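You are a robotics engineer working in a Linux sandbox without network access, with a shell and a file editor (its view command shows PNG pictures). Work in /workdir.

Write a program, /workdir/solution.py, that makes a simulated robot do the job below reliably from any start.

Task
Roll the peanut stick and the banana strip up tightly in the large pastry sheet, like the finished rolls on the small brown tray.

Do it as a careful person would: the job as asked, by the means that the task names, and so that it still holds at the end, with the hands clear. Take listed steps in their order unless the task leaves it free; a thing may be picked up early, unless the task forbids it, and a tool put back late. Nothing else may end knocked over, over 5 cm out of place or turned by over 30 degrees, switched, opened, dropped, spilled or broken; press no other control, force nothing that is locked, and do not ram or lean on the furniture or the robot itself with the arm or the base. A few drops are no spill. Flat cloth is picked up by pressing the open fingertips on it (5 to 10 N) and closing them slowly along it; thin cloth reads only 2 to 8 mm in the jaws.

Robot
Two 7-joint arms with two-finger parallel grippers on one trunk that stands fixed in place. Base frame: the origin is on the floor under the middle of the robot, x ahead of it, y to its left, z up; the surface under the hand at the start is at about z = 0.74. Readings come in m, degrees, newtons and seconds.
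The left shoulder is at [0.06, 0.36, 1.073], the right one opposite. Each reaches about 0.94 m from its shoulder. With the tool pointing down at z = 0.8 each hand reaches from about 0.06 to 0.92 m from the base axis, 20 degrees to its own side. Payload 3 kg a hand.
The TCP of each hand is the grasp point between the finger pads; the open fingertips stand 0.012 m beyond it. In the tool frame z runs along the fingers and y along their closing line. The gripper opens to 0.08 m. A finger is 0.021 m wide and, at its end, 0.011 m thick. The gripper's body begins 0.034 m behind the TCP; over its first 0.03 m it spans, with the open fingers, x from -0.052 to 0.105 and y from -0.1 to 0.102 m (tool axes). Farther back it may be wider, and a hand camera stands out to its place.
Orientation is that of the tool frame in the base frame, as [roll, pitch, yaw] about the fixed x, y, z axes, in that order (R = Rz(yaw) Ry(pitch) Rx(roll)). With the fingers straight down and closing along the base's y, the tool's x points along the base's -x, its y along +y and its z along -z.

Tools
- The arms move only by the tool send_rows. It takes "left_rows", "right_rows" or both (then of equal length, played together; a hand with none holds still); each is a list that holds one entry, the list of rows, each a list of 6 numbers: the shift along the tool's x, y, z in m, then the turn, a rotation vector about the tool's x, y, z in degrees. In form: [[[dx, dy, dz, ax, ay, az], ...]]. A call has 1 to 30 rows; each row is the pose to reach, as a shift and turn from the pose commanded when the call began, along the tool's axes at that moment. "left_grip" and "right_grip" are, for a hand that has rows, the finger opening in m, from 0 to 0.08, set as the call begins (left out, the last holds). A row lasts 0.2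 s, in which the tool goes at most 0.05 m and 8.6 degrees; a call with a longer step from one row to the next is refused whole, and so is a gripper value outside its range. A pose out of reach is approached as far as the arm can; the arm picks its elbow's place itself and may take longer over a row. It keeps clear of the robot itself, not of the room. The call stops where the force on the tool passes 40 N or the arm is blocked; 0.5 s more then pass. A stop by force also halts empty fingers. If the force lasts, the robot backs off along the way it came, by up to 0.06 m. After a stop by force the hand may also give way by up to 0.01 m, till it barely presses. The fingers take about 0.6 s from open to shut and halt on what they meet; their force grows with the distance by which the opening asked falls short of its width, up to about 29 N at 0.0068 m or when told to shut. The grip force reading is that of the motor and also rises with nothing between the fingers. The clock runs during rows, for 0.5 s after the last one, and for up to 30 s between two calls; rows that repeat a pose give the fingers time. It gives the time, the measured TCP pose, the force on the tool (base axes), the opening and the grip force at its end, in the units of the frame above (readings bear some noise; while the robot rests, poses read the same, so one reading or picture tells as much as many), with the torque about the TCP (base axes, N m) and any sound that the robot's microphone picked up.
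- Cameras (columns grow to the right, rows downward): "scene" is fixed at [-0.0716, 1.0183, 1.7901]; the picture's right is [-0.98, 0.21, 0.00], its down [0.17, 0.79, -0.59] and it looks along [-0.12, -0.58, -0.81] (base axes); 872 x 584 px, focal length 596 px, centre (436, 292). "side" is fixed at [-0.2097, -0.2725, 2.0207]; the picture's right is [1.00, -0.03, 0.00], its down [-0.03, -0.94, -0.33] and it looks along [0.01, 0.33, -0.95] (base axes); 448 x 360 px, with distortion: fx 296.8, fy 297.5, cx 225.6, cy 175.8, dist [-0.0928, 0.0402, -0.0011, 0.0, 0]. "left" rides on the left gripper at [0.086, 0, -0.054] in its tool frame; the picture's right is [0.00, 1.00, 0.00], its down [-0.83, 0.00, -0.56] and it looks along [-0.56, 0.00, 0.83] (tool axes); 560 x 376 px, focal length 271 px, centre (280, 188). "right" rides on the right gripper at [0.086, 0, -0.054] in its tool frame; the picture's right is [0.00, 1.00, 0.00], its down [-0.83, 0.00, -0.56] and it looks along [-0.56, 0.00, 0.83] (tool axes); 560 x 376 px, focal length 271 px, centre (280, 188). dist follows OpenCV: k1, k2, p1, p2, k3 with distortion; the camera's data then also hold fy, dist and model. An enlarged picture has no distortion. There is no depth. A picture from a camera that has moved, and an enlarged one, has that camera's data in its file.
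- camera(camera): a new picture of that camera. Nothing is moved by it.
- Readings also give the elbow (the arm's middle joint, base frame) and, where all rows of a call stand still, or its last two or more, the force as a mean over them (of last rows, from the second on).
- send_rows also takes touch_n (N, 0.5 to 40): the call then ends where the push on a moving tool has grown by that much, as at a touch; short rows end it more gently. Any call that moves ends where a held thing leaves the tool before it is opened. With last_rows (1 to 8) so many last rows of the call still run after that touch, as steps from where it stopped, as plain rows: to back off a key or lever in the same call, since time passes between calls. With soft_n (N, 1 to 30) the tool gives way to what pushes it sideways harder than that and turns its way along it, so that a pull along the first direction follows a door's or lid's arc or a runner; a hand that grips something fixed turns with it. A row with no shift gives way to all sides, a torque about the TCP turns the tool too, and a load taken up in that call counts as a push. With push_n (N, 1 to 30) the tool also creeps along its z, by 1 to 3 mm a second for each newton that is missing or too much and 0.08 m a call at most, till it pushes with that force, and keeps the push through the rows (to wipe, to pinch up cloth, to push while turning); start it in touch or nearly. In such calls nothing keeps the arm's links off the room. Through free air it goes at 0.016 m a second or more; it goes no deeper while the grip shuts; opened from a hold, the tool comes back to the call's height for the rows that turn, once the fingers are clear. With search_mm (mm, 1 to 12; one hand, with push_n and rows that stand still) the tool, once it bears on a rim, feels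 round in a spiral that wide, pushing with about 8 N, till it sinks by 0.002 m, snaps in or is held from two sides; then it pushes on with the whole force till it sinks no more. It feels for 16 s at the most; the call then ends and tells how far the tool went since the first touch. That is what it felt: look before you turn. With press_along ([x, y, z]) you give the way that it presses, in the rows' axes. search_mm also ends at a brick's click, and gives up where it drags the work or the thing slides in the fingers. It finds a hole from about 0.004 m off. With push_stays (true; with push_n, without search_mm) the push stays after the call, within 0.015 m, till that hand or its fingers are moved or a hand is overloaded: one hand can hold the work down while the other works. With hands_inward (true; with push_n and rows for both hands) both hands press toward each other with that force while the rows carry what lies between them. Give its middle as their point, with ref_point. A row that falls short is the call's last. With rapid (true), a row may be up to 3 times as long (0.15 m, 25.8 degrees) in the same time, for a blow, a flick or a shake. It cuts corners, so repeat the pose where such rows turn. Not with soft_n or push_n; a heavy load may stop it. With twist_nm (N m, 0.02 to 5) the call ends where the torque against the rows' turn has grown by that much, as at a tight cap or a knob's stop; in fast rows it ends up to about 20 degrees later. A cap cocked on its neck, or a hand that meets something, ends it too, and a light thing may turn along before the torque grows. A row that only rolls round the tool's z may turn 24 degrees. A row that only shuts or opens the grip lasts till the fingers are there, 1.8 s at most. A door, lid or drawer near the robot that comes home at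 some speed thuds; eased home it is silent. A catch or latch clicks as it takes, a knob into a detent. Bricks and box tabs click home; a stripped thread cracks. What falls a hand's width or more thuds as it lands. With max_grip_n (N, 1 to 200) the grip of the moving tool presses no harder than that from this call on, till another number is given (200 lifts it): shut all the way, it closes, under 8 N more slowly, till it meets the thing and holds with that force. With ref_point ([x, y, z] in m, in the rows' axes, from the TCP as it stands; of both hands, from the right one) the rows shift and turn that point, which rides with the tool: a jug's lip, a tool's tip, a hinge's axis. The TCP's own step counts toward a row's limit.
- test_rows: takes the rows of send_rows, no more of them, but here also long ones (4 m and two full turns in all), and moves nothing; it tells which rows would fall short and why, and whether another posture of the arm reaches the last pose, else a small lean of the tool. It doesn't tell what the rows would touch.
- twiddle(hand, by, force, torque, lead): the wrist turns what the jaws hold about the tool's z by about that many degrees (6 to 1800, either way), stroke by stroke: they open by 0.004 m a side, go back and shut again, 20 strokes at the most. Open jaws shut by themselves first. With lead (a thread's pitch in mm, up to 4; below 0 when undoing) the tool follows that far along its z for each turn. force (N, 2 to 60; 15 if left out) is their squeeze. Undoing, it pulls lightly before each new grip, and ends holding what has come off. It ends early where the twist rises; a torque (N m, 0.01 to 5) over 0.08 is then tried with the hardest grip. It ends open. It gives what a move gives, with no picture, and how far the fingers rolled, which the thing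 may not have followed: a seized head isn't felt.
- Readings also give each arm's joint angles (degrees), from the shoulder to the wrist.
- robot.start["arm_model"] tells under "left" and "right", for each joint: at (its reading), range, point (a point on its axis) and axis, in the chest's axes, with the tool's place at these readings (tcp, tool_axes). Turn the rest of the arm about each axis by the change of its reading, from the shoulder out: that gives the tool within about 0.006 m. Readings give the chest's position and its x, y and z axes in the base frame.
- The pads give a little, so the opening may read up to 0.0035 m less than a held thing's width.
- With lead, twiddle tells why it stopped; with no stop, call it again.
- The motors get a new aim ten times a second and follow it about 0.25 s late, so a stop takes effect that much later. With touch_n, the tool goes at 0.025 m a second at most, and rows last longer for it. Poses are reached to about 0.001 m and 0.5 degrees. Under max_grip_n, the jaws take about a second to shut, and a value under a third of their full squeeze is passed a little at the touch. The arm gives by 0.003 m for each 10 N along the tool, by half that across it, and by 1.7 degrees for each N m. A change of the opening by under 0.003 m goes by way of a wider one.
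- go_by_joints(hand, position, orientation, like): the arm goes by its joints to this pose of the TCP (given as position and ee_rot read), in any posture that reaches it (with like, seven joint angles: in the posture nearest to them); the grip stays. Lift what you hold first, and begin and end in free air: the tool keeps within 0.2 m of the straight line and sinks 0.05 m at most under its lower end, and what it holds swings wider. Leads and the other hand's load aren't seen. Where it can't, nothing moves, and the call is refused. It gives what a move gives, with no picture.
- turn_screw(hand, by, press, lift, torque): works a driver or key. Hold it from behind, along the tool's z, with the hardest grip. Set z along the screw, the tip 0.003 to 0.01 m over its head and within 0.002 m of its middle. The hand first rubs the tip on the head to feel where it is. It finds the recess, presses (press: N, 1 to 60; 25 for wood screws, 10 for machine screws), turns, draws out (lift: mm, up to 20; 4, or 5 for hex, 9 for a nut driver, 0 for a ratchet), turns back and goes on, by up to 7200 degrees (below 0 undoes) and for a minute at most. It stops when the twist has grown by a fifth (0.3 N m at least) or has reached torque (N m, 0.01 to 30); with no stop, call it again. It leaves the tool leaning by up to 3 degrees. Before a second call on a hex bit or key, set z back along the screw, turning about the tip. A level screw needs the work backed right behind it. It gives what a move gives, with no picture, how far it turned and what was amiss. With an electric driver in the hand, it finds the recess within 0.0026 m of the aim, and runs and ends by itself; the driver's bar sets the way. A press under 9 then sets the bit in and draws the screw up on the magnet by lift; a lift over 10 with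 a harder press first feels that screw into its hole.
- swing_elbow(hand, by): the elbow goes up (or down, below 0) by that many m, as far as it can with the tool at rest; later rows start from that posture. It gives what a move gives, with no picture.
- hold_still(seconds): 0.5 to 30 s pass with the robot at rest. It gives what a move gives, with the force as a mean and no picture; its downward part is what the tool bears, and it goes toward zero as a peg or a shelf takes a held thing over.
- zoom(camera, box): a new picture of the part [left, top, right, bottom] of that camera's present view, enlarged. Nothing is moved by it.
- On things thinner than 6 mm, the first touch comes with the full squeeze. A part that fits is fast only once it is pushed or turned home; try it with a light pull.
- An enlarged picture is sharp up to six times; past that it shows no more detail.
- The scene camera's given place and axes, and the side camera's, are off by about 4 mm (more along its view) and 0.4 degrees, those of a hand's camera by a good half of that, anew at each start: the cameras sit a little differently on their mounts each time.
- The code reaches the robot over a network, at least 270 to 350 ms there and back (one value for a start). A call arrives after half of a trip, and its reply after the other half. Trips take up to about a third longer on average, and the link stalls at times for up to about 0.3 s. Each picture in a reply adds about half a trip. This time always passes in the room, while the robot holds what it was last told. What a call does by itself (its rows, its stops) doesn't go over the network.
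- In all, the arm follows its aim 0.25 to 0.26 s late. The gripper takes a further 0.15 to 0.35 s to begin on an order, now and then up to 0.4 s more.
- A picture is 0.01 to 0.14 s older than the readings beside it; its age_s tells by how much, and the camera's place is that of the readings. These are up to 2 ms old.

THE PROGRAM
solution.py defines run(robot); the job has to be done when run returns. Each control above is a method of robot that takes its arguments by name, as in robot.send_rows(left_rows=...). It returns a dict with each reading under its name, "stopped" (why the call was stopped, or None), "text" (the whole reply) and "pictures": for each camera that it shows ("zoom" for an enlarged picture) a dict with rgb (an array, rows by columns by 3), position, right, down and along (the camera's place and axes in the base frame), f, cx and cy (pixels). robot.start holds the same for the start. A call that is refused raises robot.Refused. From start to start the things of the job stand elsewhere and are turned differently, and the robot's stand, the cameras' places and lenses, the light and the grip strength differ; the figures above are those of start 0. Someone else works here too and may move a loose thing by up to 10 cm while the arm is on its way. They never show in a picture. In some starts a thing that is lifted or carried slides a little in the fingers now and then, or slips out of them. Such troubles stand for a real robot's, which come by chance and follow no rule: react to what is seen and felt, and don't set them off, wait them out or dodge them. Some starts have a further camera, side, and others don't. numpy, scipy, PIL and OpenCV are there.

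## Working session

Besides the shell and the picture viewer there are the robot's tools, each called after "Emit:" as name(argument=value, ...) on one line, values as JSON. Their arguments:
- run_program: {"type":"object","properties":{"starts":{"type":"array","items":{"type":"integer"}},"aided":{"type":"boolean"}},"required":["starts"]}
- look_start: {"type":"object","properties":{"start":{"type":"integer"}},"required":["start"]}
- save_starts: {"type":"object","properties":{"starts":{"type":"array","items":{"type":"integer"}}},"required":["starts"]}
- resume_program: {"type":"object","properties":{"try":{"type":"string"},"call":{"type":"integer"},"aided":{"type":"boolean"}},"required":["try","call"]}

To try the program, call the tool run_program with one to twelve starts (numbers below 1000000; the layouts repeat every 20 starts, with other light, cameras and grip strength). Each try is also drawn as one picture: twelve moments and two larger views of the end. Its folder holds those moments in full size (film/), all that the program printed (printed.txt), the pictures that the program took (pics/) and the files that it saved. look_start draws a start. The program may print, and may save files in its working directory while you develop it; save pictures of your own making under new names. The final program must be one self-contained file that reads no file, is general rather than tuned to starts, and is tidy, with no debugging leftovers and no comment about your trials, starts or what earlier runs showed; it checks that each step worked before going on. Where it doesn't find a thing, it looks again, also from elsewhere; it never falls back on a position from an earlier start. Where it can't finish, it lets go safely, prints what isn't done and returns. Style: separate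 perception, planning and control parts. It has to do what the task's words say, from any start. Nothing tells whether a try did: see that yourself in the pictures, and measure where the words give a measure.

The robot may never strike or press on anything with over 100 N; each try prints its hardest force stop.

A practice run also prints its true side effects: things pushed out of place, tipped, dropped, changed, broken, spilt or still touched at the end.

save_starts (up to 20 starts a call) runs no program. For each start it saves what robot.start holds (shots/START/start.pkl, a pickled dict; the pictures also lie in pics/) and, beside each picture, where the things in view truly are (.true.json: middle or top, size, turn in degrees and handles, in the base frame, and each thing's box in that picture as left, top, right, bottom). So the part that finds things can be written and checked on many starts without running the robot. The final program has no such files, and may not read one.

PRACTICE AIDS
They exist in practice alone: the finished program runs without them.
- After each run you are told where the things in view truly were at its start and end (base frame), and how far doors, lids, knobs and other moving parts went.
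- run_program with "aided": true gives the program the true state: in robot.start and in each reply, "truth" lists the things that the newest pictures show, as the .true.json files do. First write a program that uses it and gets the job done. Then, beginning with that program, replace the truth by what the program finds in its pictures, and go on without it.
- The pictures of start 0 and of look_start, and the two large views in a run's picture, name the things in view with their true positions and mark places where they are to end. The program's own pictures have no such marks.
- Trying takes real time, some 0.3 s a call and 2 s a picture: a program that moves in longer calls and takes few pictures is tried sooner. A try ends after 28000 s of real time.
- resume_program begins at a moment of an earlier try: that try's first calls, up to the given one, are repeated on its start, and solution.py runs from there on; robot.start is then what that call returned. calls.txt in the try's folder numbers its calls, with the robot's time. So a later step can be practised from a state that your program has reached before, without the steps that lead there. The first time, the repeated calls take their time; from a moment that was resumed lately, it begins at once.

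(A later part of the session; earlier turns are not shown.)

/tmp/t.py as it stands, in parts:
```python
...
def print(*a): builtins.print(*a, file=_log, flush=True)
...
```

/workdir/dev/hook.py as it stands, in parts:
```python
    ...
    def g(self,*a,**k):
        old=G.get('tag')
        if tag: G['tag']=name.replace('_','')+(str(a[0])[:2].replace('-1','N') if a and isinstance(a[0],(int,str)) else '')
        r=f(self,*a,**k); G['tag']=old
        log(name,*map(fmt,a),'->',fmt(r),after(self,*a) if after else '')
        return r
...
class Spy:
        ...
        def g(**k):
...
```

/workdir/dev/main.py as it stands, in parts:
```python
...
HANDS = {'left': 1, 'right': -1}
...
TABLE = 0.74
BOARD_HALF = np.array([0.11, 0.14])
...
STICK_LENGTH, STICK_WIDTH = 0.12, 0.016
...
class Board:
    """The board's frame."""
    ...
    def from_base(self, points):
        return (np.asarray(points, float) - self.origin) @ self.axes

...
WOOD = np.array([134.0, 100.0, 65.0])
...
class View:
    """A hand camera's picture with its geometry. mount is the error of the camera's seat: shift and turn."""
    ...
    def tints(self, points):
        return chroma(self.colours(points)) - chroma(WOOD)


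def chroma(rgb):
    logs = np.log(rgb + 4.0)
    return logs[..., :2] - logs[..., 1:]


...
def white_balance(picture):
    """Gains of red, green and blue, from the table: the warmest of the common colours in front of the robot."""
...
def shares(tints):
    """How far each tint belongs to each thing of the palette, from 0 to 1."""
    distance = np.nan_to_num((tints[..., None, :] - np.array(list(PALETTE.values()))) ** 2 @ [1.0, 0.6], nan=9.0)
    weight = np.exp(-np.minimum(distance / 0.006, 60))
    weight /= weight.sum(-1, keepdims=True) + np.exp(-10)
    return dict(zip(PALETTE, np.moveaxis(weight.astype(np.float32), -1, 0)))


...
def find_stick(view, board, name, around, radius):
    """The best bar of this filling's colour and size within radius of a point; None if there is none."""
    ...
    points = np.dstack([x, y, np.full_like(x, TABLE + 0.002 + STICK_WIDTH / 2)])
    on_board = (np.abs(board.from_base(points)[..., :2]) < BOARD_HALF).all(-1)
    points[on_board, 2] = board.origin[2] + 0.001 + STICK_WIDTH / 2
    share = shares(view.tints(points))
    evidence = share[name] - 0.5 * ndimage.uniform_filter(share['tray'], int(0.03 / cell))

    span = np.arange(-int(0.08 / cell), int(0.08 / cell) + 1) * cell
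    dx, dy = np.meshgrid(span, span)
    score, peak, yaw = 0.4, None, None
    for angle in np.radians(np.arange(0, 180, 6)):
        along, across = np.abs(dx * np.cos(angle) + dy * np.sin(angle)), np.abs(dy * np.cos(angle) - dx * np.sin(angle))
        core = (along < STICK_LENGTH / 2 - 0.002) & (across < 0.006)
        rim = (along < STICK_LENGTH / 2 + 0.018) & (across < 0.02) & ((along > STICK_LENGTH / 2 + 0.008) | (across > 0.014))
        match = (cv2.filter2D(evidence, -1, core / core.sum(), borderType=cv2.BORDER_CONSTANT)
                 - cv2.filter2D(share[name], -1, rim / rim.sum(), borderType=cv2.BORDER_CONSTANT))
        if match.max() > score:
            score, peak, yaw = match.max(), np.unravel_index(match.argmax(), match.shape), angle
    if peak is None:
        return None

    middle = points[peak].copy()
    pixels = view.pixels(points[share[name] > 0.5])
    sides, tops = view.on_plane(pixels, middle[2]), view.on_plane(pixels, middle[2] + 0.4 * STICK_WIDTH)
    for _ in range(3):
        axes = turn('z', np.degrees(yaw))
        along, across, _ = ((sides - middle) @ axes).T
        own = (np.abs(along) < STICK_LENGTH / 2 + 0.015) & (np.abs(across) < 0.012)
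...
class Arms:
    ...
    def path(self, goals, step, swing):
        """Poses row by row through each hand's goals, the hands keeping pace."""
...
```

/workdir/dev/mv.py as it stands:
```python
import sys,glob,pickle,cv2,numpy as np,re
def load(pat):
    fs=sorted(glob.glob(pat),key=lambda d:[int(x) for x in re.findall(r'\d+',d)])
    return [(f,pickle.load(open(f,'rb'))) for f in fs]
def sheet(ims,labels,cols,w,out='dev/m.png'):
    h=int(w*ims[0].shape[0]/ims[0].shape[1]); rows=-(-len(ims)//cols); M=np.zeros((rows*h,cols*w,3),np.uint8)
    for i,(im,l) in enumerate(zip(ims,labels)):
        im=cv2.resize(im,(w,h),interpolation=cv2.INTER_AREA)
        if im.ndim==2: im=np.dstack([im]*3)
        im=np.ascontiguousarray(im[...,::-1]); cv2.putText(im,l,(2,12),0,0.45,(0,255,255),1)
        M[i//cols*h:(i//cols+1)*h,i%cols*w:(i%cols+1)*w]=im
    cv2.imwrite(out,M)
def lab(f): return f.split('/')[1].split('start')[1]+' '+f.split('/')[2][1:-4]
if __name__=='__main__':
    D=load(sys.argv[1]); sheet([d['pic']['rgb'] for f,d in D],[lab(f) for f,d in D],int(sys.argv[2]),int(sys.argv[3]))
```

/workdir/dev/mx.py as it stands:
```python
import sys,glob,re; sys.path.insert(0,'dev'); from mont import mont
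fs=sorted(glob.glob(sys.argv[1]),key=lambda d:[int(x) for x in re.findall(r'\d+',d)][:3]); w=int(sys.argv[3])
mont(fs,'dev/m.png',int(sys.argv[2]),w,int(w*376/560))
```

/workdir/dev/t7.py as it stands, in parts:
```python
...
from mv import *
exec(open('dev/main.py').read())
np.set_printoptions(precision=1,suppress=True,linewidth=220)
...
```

```bash
cd /workdir; cat runs/052_start5057/log.txt | cut -c1-200 | head -70; grep -E ' lay(pe)? ' runs/052_start5057/calls.log | cut -c1-230 | head -30
```

```text
[3] search_board -> Board([ 445.  -101.3] 0.94) 
[10] spread_elbow left (., .) -> None 
[26] spread_elbow right (., .) -> None 
[39] find_board -> None Board([ 447.5 -104.6] 0.70) true [0.447, -0.106, 0.748] -89.0 mounts [array([ 3.3, -0.6, -0.3,  3.6, -2.5,  3.7]), array([-2. , -0.1, -4.6, -5.4,  5.2, -1.2])] gains [array([11
[42] survey 60.0 -> . Board([ 447.5 -104.2] 0.69) sheet u[  65.   68. -102. -104.] v4 p[  6. 277.  -4.] b[ 83. 244.  -4.]
[42] edge 1 -> Edge(v 4.5 u [67.5, 66.0]) 
[56] survey 60.0 -> . Board([ 447.5 -104.5] 0.66) sheet u[ 94.  94. -76. -76.] v4 p[  6. 277.  -4.] b[ 83. 245.  -4.]
[56] edge 1 -> Edge(v 4.0 u [95.0, 94.0]) 
[69] survey 60.0 -> . Board([ 447.5 -104.8] 0.73) sheet u[119. 121. -49. -51.] v4 p[  6. 278.  -4.] b[ 84. 245.  -4.]
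[69] edge 1 -> Edge(v 4.0 u [121.0, 119.5]) 
[69] slide_out -> (Edge(v 4.0 u [121.0, 119.5]), .) 
[69]    find peanut stick None 
[69]    find peanut stick None 
[69]    find banana strip None 
[69]    find banana strip None 
[78]    find peanut stick Stick([450.8 177.8 750. ] 76.1) err [ 0.8  4.8 -2. ] 0.1
[78] search_stick peanut stick -> Stick([450.8 177.8 750. ] 76.1) 
[83]    find peanut stick Stick([450.6 174.2 750. ] 76.3) err [ 0.6  1.2 -2. ] 0.3
[90] pick left peanut stick Stick([450.8 177.8 750. ] 76.1) -> True w 0.0149 0.0802 gap 0.702
[99]    MOVE FAILED stopped in row 7 (left hand): the force on the tool changed by as much as was asked; the commanded pose now lies on the row's line, as far along as the tool got [('left', array([-0
[99] put left 23.3 4.0 -> None w 0.0149 0.0802 gap 0.47
[102]    find peanut stick Stick([470.4 -97.7 765. ] 91.3) err [0.4 2.3 0. ] 0.3
[102] lay peanut stick 23.3 4.0 -> None 
[108]    find banana strip Stick([529.1 143.4 750. ] 76.5) err [ 1.1  2.4 -2. ] 0.5
[108] search_stick banana strip -> Stick([529.1 143.4 750. ] 76.5) 
[114]    find banana strip Stick([528.5 141.8 750. ] 76.0) err [ 0.5  0.8 -2. ] 0.0
[126] pick left banana strip Stick([529.1 143.4 750. ] 76.5) -> True w 0.0177 0.0802 gap 0.667
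[133]    MOVE FAILED stopped in row 3 (left hand): the force on the tool changed by as much as was asked; the commanded pose now lies on the row's line, as far along as the tool got [('left', array([ 
[133] put left 57.3 4.0 -> None w 0.0178 0.0802 gap 0.461
[136]    find banana strip Stick([ 502.3 -108.   765. ] 90.1) err [ -0.7  -9.  -13. ] -0.9
[136] lay banana strip 57.3 4.0 -> None 
[140] survey 60.0 -> . Board([ 447.  -104.8] 0.83) sheet u[120. 120. -49. -50.] v2 p[  33. -122.    8.] b[56.  5. 22.]
[140] edge 1 -> Edge(v 2.0 u [120.5, 120.0]) 
[140] slide_out -> (Edge(v 2.0 u [120.5, 120.0]), .) 
[140]    find peanut stick None 
[140]    find peanut stick None 
[140]    find banana strip Stick([ 502.6 -108.   765. ] 90.3) err [ -0.4  -9.  -13. ] -0.7
[140]    find banana strip Stick([502.7 -87.6 765. ] 90.1) err [ -0.3  11.4 -13. ] -0.9
[148]    find peanut stick Stick([712.  102.6 750. ] 8.7) err [230.  328.6 -14. ] 81.7
[148] search_stick peanut stick -> Stick([712.  102.6 750. ] 8.7) 
[154]    find peanut stick None 
[154] pick left peanut stick Stick([712.  102.6 750. ] 8.7) -> False w 0.0272 0.0802 gap 0.602
[158]    find peanut stick None 
[163]    find peanut stick Stick([712.  102.5 750. ] 8.9) err [230.  328.5 -14. ] 81.9
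[163] search_stick peanut stick -> Stick([712.  102.5 750. ] 8.9) 
[169]    find peanut stick None 
[169] pick left peanut stick Stick([712.  102.5 750. ] 8.9) -> False w 0.0275 0.0802 gap 0.603
[173]    find peanut stick None 
[178]    find peanut stick Stick([711.8 102.7 750. ] 9.2) err [229.8 328.7 -14. ] 82.2
[178] search_stick peanut stick -> Stick([711.8 102.7 750. ] 9.2) 
[184]    find peanut stick None 
[184] pick left peanut stick Stick([711.8 102.7 750. ] 9.2) -> False w 0.0269 0.0802 gap 0.6
[188]    find peanut stick None 
[193]    find peanut stick None 
[196]    find peanut stick Stick([678.  -78.9 750. ] 144.2) err [196.  147.1 -14. ] 37.2
[196] search_stick peanut stick -> Stick([678.  -78.9 750. ] 144.2) 
[202]    find peanut stick None 
[202] pick right peanut stick Stick([678.  -78.9 750. ] 144.2) -> False w 0.0796 0.0275 gap 0.663
[207]    find peanut stick None 
[212]    find peanut stick Stick([712.  102.9 750. ] 8.2) err [230.  328.9 -14. ] 81.2
[212] search_stick peanut stick -> Stick([712.  102.9 750. ] 8.2) 
[218]    find peanut stick None 
[218] pick left peanut stick Stick([712.  102.9 750. ] 8.2) -> False w 0.0267 0.08 gap 0.601
[223]    find peanut stick None 
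[228]    find peanut stick None 
[231]    find peanut stick Stick([679.  -80.3 750. ] 145.5) err [197.  145.7 -14. ] 38.5
[231] search_stick peanut stick -> Stick([679.  -80.3 750. ] 145.5) 
[237]    find peanut stick None 
[237] pick right peanut stick Stick([679.  -80.3 750. ] 145.5) -> False w 0.0796 0.0268 gap 0.665
[241]    find peanut stick None 
[80.8] laype send_rows {'right_rows': 1} | r [  48.8 -315.3  261.5] F[-0.8, 0.1, -0.6] w 0.0802 g 0.1 E[ 10 -66 119] q[-98  74 110 135 -65  92 -50] 
[82.8] laype send_rows {'max_grip_n': 200, 'left_rows': 6, 'left_grip': 0.027} | l [  7.5 280.8  64.7] F[-0.1, -0.5, 0.1] w 0.0267 g 0.0 E[ 27  61 113] q[-65  79  83 142 -88  77 -27] 
[86.0] laype send_rows {'left_rows': 3} | l [  5.  281.   13.2] F[-1.1, -0.5, -0.5] w 0.0267 g 0.0 E[ 28  60 111] q[-62  80  75 141 -95  74 -25] 
[88.4] laype send_rows {'touch_n': 4, 'left_rows': 8} | l [  7.5 278.2  -8.4] F[-0.4, 0.0, -0.9] w 0.0267 g 0.1 E[ 28  60 109] q[-61  82  72 140 -98  72 -25] 
[90.5] laype send_rows {'max_grip_n': 12, 'left_rows': 1, 'left_grip': 0.0} | l [  7.5 278.1  -8.3] F[-0.5, 0.0, -0.3] w 0.0149 g 10.2 E[ 28  60 109] q[-61  82  72 140 -98  72 -25] 
[91.9] laype send_rows {'left_rows': 3} | l [  6.9 277.5  33.7] F[-0.9, 0.4, -1.1] w 0.0149 g 9.6 E[ 28  60 111] q[-63  80  78 142 -92  75 -26] 
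[94.8] laype send_rows {'left_rows': 10} | l [25.4  3.5 36.1] F[-1.0, 0.7, -0.1] w 0.0149 g 10.9 E[ 38  36 109] q[-14  83  78 105 -86  77   0] 
[96.2] laype send_rows {'left_rows': 3} | l [22.8  4.5 13.3] F[-0.3, 0.5, -0.4] w 0.0149 g 9.6 E[ 38  35 110] q[-13  81  74 105 -85  73   0] 
[98.8] laype send_rows {'touch_n': 2.5, 'left_rows': 7} | l [22.7  4.5  4.2] F[-0.2, 0.2, 0.5] w 0.0149 g 10.4 E[ 39  35 109] q[-13  82  73 104 -86  72   0] stopped in row 7 (left hand): the force on the tool changed by as much
[100.7] laype send_rows {'max_grip_n': 12, 'left_rows': 3, 'left_grip': 0.027} | l [22.7  4.5  4.2] F[0.4, -0.2, 0.3] w 0.0272 g 0.0 E[ 39  35 109] q[-13  82  73 104 -86  72   0] 
[102.2] laype send_rows {'left_rows': 3} | l [21.7  4.6 64.5] F[0.3, -0.4, -0.4] w 0.0272 g 0.1 E[ 38  36 112] q[-15  78  78 106 -81  76   0] 
[150.7] laype send_rows {'right_rows': 1} | r [  47.6 -315.1  262. ] F[0.9, -0.1, 0.8] w 0.0802 g 0.2 E[  9 -66 119] q[-99  73 110 135 -64  92 -50] 
[153.9] laype send_rows {'max_grip_n': 200, 'left_rows': 11, 'left_grip': 0.027} | l [266.5 203.5  65.9] F[0.3, -0.2, -1.2] w 0.0272 g 0.0 E[ 38  44 110] q[ -28   82   78   85  -81   79 -116] 
[157.1] laype send_rows {'max_grip_n': 12, 'left_rows': 3, 'left_grip': 0.027} | l [267.1 203.5  65.5] F[-0.2, 0.6, 0.2] w 0.0272 g 0.1 E[ 38  44 110] q[ -28   82   78   85  -81   79 -116] 
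[158.3] laype send_rows {'left_rows': 2} | l [267.8 205.8 124.7] F[0.2, 0.1, -0.7] w 0.0272 g 0.2 E[ 38  44 113] q[ -29   78   82   85  -77   83 -117] 
[165.8] laype send_rows {'right_rows': 1} | r [  47.7 -316.1  262.4] F[0.0, 0.3, -0.3] w 0.0802 g 0.0 E[  9 -66 119] q[-99  73 110 135 -64  92 -50] 
[168.9] laype send_rows {'max_grip_n': 200, 'left_rows': 11, 'left_grip': 0.027} | l [267.4 204.2  65.3] F[-0.4, -0.4, 0.3] w 0.0275 g 0.0 E[ 38  44 110] q[ -28   82   78   85  -80   79 -117] 
[172.2] laype send_rows {'max_grip_n': 12, 'left_rows': 3, 'left_grip': 0.027} | l [267.3 205.   65.3] F[-0.7, -1.0, -0.3] w 0.0275 g 0.0 E[ 37  44 110] q[ -28   82   78   85  -80   79 -117] 
[173.4] laype send_rows {'left_rows': 2} | l [269.8 205.  126.7] F[0.9, 0.8, -0.2] w 0.0275 g 0.0 E[ 37  44 113] q[ -29   78   82   84  -77   83 -117] 
[180.8] laype send_rows {'right_rows': 1} | r [  48.4 -316.7  261.5] F[0.0, 0.1, 0.0] w 0.0802 g 0.1 E[  9 -66 119] q[-99  73 110 135 -64  92 -50] 
[183.8] laype send_rows {'max_grip_n': 200, 'left_rows': 11, 'left_grip': 0.027} | l [266.  201.6  63.3] F[1.2, -0.4, -0.6] w 0.0269 g 0.2 E[ 38  44 110] q[ -28   81   77   85  -79   78 -116] 
[186.9] laype send_rows {'max_grip_n': 12, 'left_rows': 3, 'left_grip': 0.027} | l [266.3 202.5  63.9] F[0.3, 0.4, -0.5] w 0.0269 g 0.1 E[ 38  44 110] q[ -28   81   77   85  -79   78 -116] 
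[188.3] laype send_rows {'left_rows': 2} | l [264.8 201.2 124.5] F[0.5, 0.5, 0.2] w 0.0269 g 0.1 E[ 37  44 113] q[ -29   77   81   86  -76   82 -116] 
[199.7] laype send_rows {'left_rows': 3} | l [ 65.4 653.3 261.4] F[-0.2, 0.3, 0.3] w 0.0796 g 0.0 E[  4  66 119] q[-108   73  107  128  -66   92  -67] 
[202.2] laype send_rows {'max_grip_n': 200, 'right_rows': 8, 'right_grip': 0.027} | r [228.9  20.5  65.3] F[-0.5, -0.7, 0.4] w 0.0275 g 0.0 E[ 37 -44 111] q[-29  80  77  91 -80  78 -84] 
[205.5] laype send_rows {'max_grip_n': 12, 'right_rows': 3, 'right_grip': 0.027} | r [229.9  20.9  64.5] F[1.6, -0.6, -0.6] w 0.0275 g 0.1 E[ 37 -44 111] q[-29  80  77  91 -80  78 -84] 
[207.0] laype send_rows {'right_rows': 3} | r [229.8  21.6 123.5] F[-0.6, 0.4, 0.6] w 0.0275 g 0.2 E[ 37 -44 114] q[-30  76  82  92 -76  82 -84] 
[215.1] laype send_rows {'right_rows': 1} | r [  48.6 -315.4  261.9] F[-0.4, -1.3, -0.3] w 0.08 g 0.0 E[  8 -66 120] q[-100   70  110  136  -63   89  -51] 
[218.2] laype send_rows {'max_grip_n': 200, 'left_rows': 11, 'left_grip': 0.027} | l [266.5 206.3  64.6] F[0.2, 0.4, 0.0] w 0.0267 g 0.1 E[ 38  44 110] q[ -28   81   77   85  -79   78 -117] 
[222.0] laype send_rows {'max_grip_n': 12, 'left_rows': 3, 'left_grip': 0.027} | l [267.1 205.8  64.5] F[0.9, 0.2, -0.5] w 0.0267 g 0.0 E[ 38  44 110] q[ -28   81   77   85  -80   78 -117] 
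```

View /workdir/runs/052_start5057/film.png

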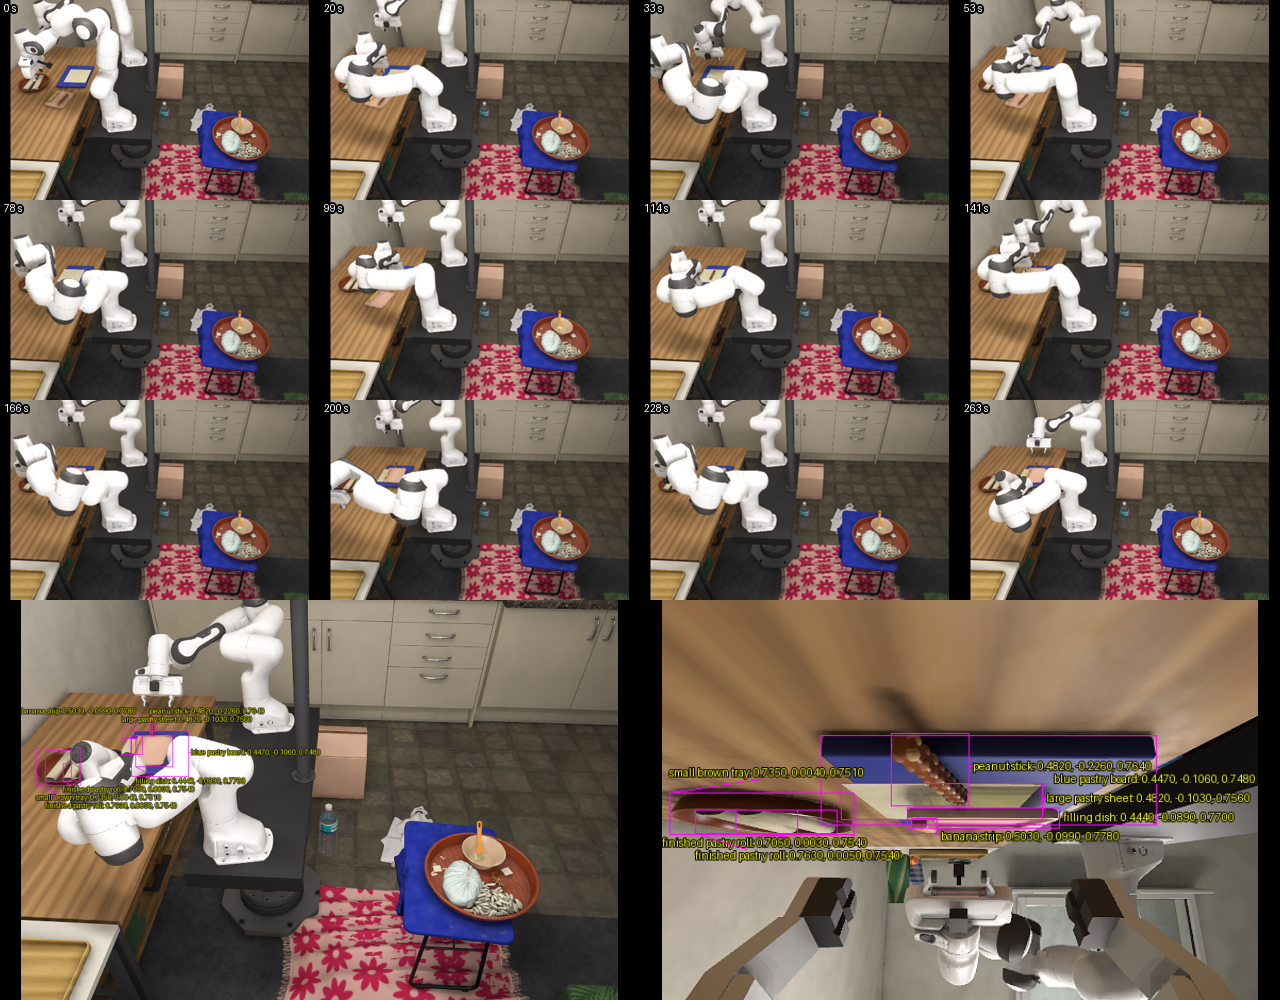

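```bash
cd /workdir; grep -E ' layba ' runs/052_start5057/calls.log | cut -c1-130 | head -16; echo; grep -h -E '\] pick .*True' runs/0[2-5]*/log.txt | awk '{w=($3=="left")?$(NF-3):$(NF-2); print $4,w}' | sort | uniq -c; for d in runs/0[2-5]*_start*; do n=${d##*start}; n=${n%%_*}; if [ -f $d/calls.log ]; then grep -E " lay(pe|ba) .*'max_grip_n': 12.*_grip': 0.0\}" $d/calls.log | awk -v n=$n '{for(i=1;i<=NF;i++) if($i=="w" && $(i+1)>0.0156) print n, n%20, $2, $(i+1), $0}' | cut -c1-170; fi; done; python3 dev/mv.py 'runs/052_start5057/v*layba*.pkl' 2 900
```

```text
[110.9] layba send_rows {'right_rows': 1} | r [  48.3 -316.7  262. ] F[-0.2, 0.3, 0.5] w 0.0802 g 0.1 E[  9 -66 119] q[-99  74 110
[113.7] layba send_rows {'max_grip_n': 200, 'left_rows': 6, 'left_grip': 0.027} | l [ 85.4 249.8  67.9] F[0.1, -0.7, 0.4] w 0.0274
[117.5] layba send_rows {'left_rows': 3} | l [ 81.5 243.1  11.7] F[-0.4, 0.7, 0.0] w 0.0274 g 0.1 E[ 32  56 109] q[-51  82  76 126
[119.9] layba send_rows {'touch_n': 4, 'left_rows': 8} | l [ 85.  244.2  -9.4] F[-0.2, -1.1, 0.8] w 0.0274 g 0.0 E[ 32  55 110] q[
[125.8] layba send_rows {'max_grip_n': 12, 'left_rows': 1, 'left_grip': 0.0} | l [ 85.3 244.3  -9.2] F[0.3, -1.4, -0.3] w 0.0177 g
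[127.2] layba send_rows {'left_rows': 3} | l [ 84.6 245.3  34.7] F[0.0, -0.7, -0.9] w 0.0183 g 12.9 E[ 32  55 112] q[-51  77  77 1
[129.8] layba send_rows {'left_rows': 9} | l [56.5  4.2 35.3] F[0.0, 0.2, -0.9] w 0.0182 g 11.7 E[ 39  35 110] q[-13  82  77 100 -
[131.3] layba send_rows {'left_rows': 3} | l [58.7  3.2 15. ] F[-0.2, -0.3, 2.5] w 0.0178 g 11.2 E[ 39  35 109] q[-12  83  75  99 
[132.7] layba send_rows {'touch_n': 2.5, 'left_rows': 9} | l [58.8  3.1 14.9] F[-0.9, 0.2, 0.7] w 0.0178 g 10.9 E[ 38  35 109] q[-
[134.5] layba send_rows {'max_grip_n': 12, 'left_rows': 3, 'left_grip': 0.027} | l [58.7  3.2 15.1] F[-0.2, 0.2, -0.7] w 0.0267 g 
[135.8] layba send_rows {'left_rows': 2} | l [62.   5.2 74.4] F[0.4, 0.6, -0.3] w 0.0267 g 0.1 E[ 38  36 112] q[-14  79  79 101 -8

      1 banana 0.0145
      2 banana 0.0147
      6 banana 0.0148
     14 banana 0.0149
     24 banana 0.015
      5 banana 0.0151
      6 banana 0.0152
      2 banana 0.0153
      1 banana 0.0177
      1 peanut 0.0144
      1 peanut 0.0145
      1 peanut 0.0146
      3 peanut 0.0147
      5 peanut 0.0148
     19 peanut 0.0149
     14 peanut 0.015
      9 peanut 0.0151
      7 peanut 0.0152
      2 peanut 0.0153
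712 12 laype 0.0181 [105.3] laype send_rows {'max_grip_n': 12, 'right_rows': 1, 'right_grip': 0.0} | r [-26.  265.4  -8.6] F[-0.3, 0.5, 0.1] w 0.0181 g 10.8 E[ 34 -19 108
5057 17 layba 0.0177 [125.8] layba send_rows {'max_grip_n': 12, 'left_rows': 1, 'left_grip': 0.0} | l [ 85.3 244.3  -9.2] F[0.3, -1.4, -0.3] w 0.0177 g 11.3 E[ 32  55 110
```

View /workdir/dev/m.png

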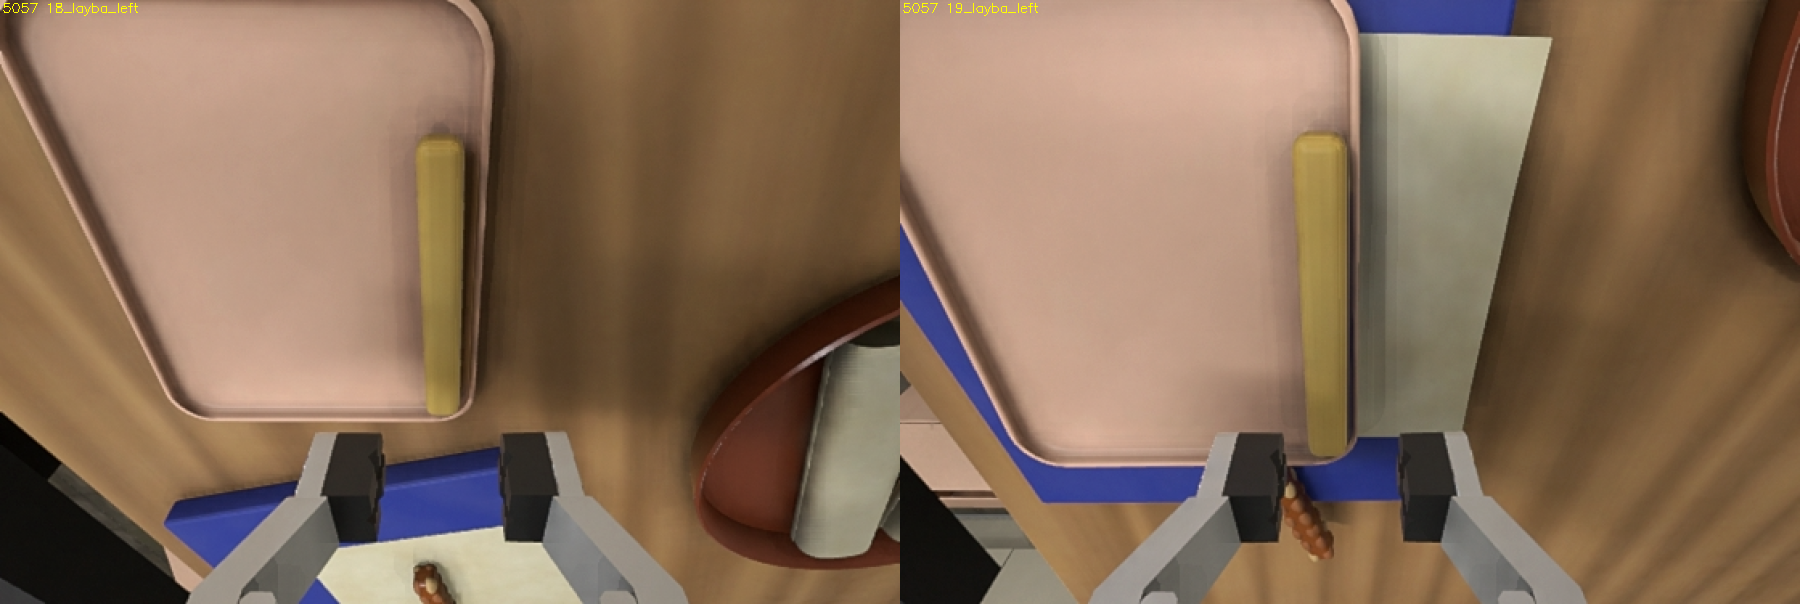

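```bash
cd /workdir; cat > dev/scores.py <<'EOF'
import sys,glob,pickle,numpy as np
src=open('dev/main.py').read().replace("    if peak is None:\n        return None","    SC.append(score)\n    if peak is None:\n        return None").replace("score, peak, yaw = 0.4,","score, peak, yaw = 0.2,")
SC=[]; exec(src)
for d in sorted(glob.glob('runs/052_*')):
    out=[]
    for f in sorted(glob.glob(d+'/v*_searchstick*.pkl')+glob.glob(d+'/v*_lay[pb]*.pkl')):
        D=pickle.load(open(f,'rb')); n=PEANUT if D['tag'].endswith('pe') else BANANA
        if n not in D['truth']: continue
        V=View(D['pic'],D['mount']); big='search' in D['tag']; p=V.position
        around=p-[0,HANDS[D['hand']]*0.236,0] if big else p+V.axes[:,2]*0.15
        s=find_stick(V,Board(*D['board']),n,around,0.36 if big else 0.16)
        if s: out.append(f"{'S' if big else 'c'}{n[0]}{SC[-1]:.2f}{'' if np.linalg.norm(s.middle-D['truth'][n]['centre'])<0.025 else '!!'}")
    print(d[-5:],*out)
EOF
python3 dev/scores.py; grep -h END runs/052_*/log.txt;  python3 dev/mx.py 'runs/052_*/x*.png' 6 320
```

```text
t5018 Sp0.61 cp0.75 cp0.75 Sb0.98 cb0.99 cb0.99
t5035 Sp0.66 cp0.70 cp0.73 Sb0.97 cb0.99 cb0.98
t5036 Sp0.72 cp0.83 cp0.80 Sb0.98 cb0.94 cb0.97
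t5046 Sp0.66 cp0.72 cp0.68 Sb0.97 cb0.99 cb0.98
t5057 Sp0.62 cp0.73 cp0.74 Sb0.97 cb0.98 cb0.93 Sp0.41!! Sp0.39!! Sp0.41!! Sp0.36!! Sp0.54!! Sp0.42!! Sp0.39!! Sp0.54!! Sp0.38!! Sp0.54!!
t5062 Sp0.65 cp0.78 cp0.76 Sb0.98 cb0.99 cb0.99
t5079 Sp0.61 cp0.84 cp0.78 Sb0.98 cb1.00 cb0.99
t5090 Sp0.63 cp0.69 cp0.72 Sb0.92 cb0.95 cb0.97
t5094 Sp0.67 cp0.83 cp0.78 Sb0.96 cb0.99 cb0.97
rt810 Sp0.50 cp0.74 cp0.76 Sb0.88 cb0.97 cb0.96
[313] END widths [40.5 39.5 38.8 39.3 40.  39.3 38.3 38.  37.5 38.3 38.5] bare 0.002993169923623408
[290] END widths [43.5 41.5 40.5 39.8 41.  41.5 41.  39.5 38.5 39.5 38.5] bare 0.0035930578907330895
[301] END widths [43.  42.  40.5 41.5 43.5 43.  44.  44.  43.8 44.  43.5] bare 0.000980032607913019
[310] END widths [40.5 40.8 40.5 41.5 42.  40.  40.  39.  39.  39.5 40. ] bare 0.0030025340616703085
[258] END widths [160.  186.5 195.5 195.  194.  191.  190.  189.  188.5 188.  187.5] bare 0.7625108083089207
[312] END widths [38.8 40.  39.  38.5 39.5 39.  38.  37.5 37.5 38.  39.5] bare 0.0024247869849205062
[291] END widths [40.5 40.  39.5 39.5 41.  41.  42.  42.  42.8 43.5 44. ] bare 0.008942100405693069
[310] END widths [44.5 43.  38.  38.5 41.  40.5 40.  38.  37.5 39.5 40.5] bare 0.006661885976791394
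[304] END widths [40.  39.5 38.  38.8 39.  39.3 40.5 39.8 39.5 40.  40.5] bare 0.007363699376583112
[312] END widths [42.  41.8 40.3 40.5 41.5 42.  41.  40.5 40.  40.  38.8] bare 0.010290727019310015
```

View /workdir/dev/m.png

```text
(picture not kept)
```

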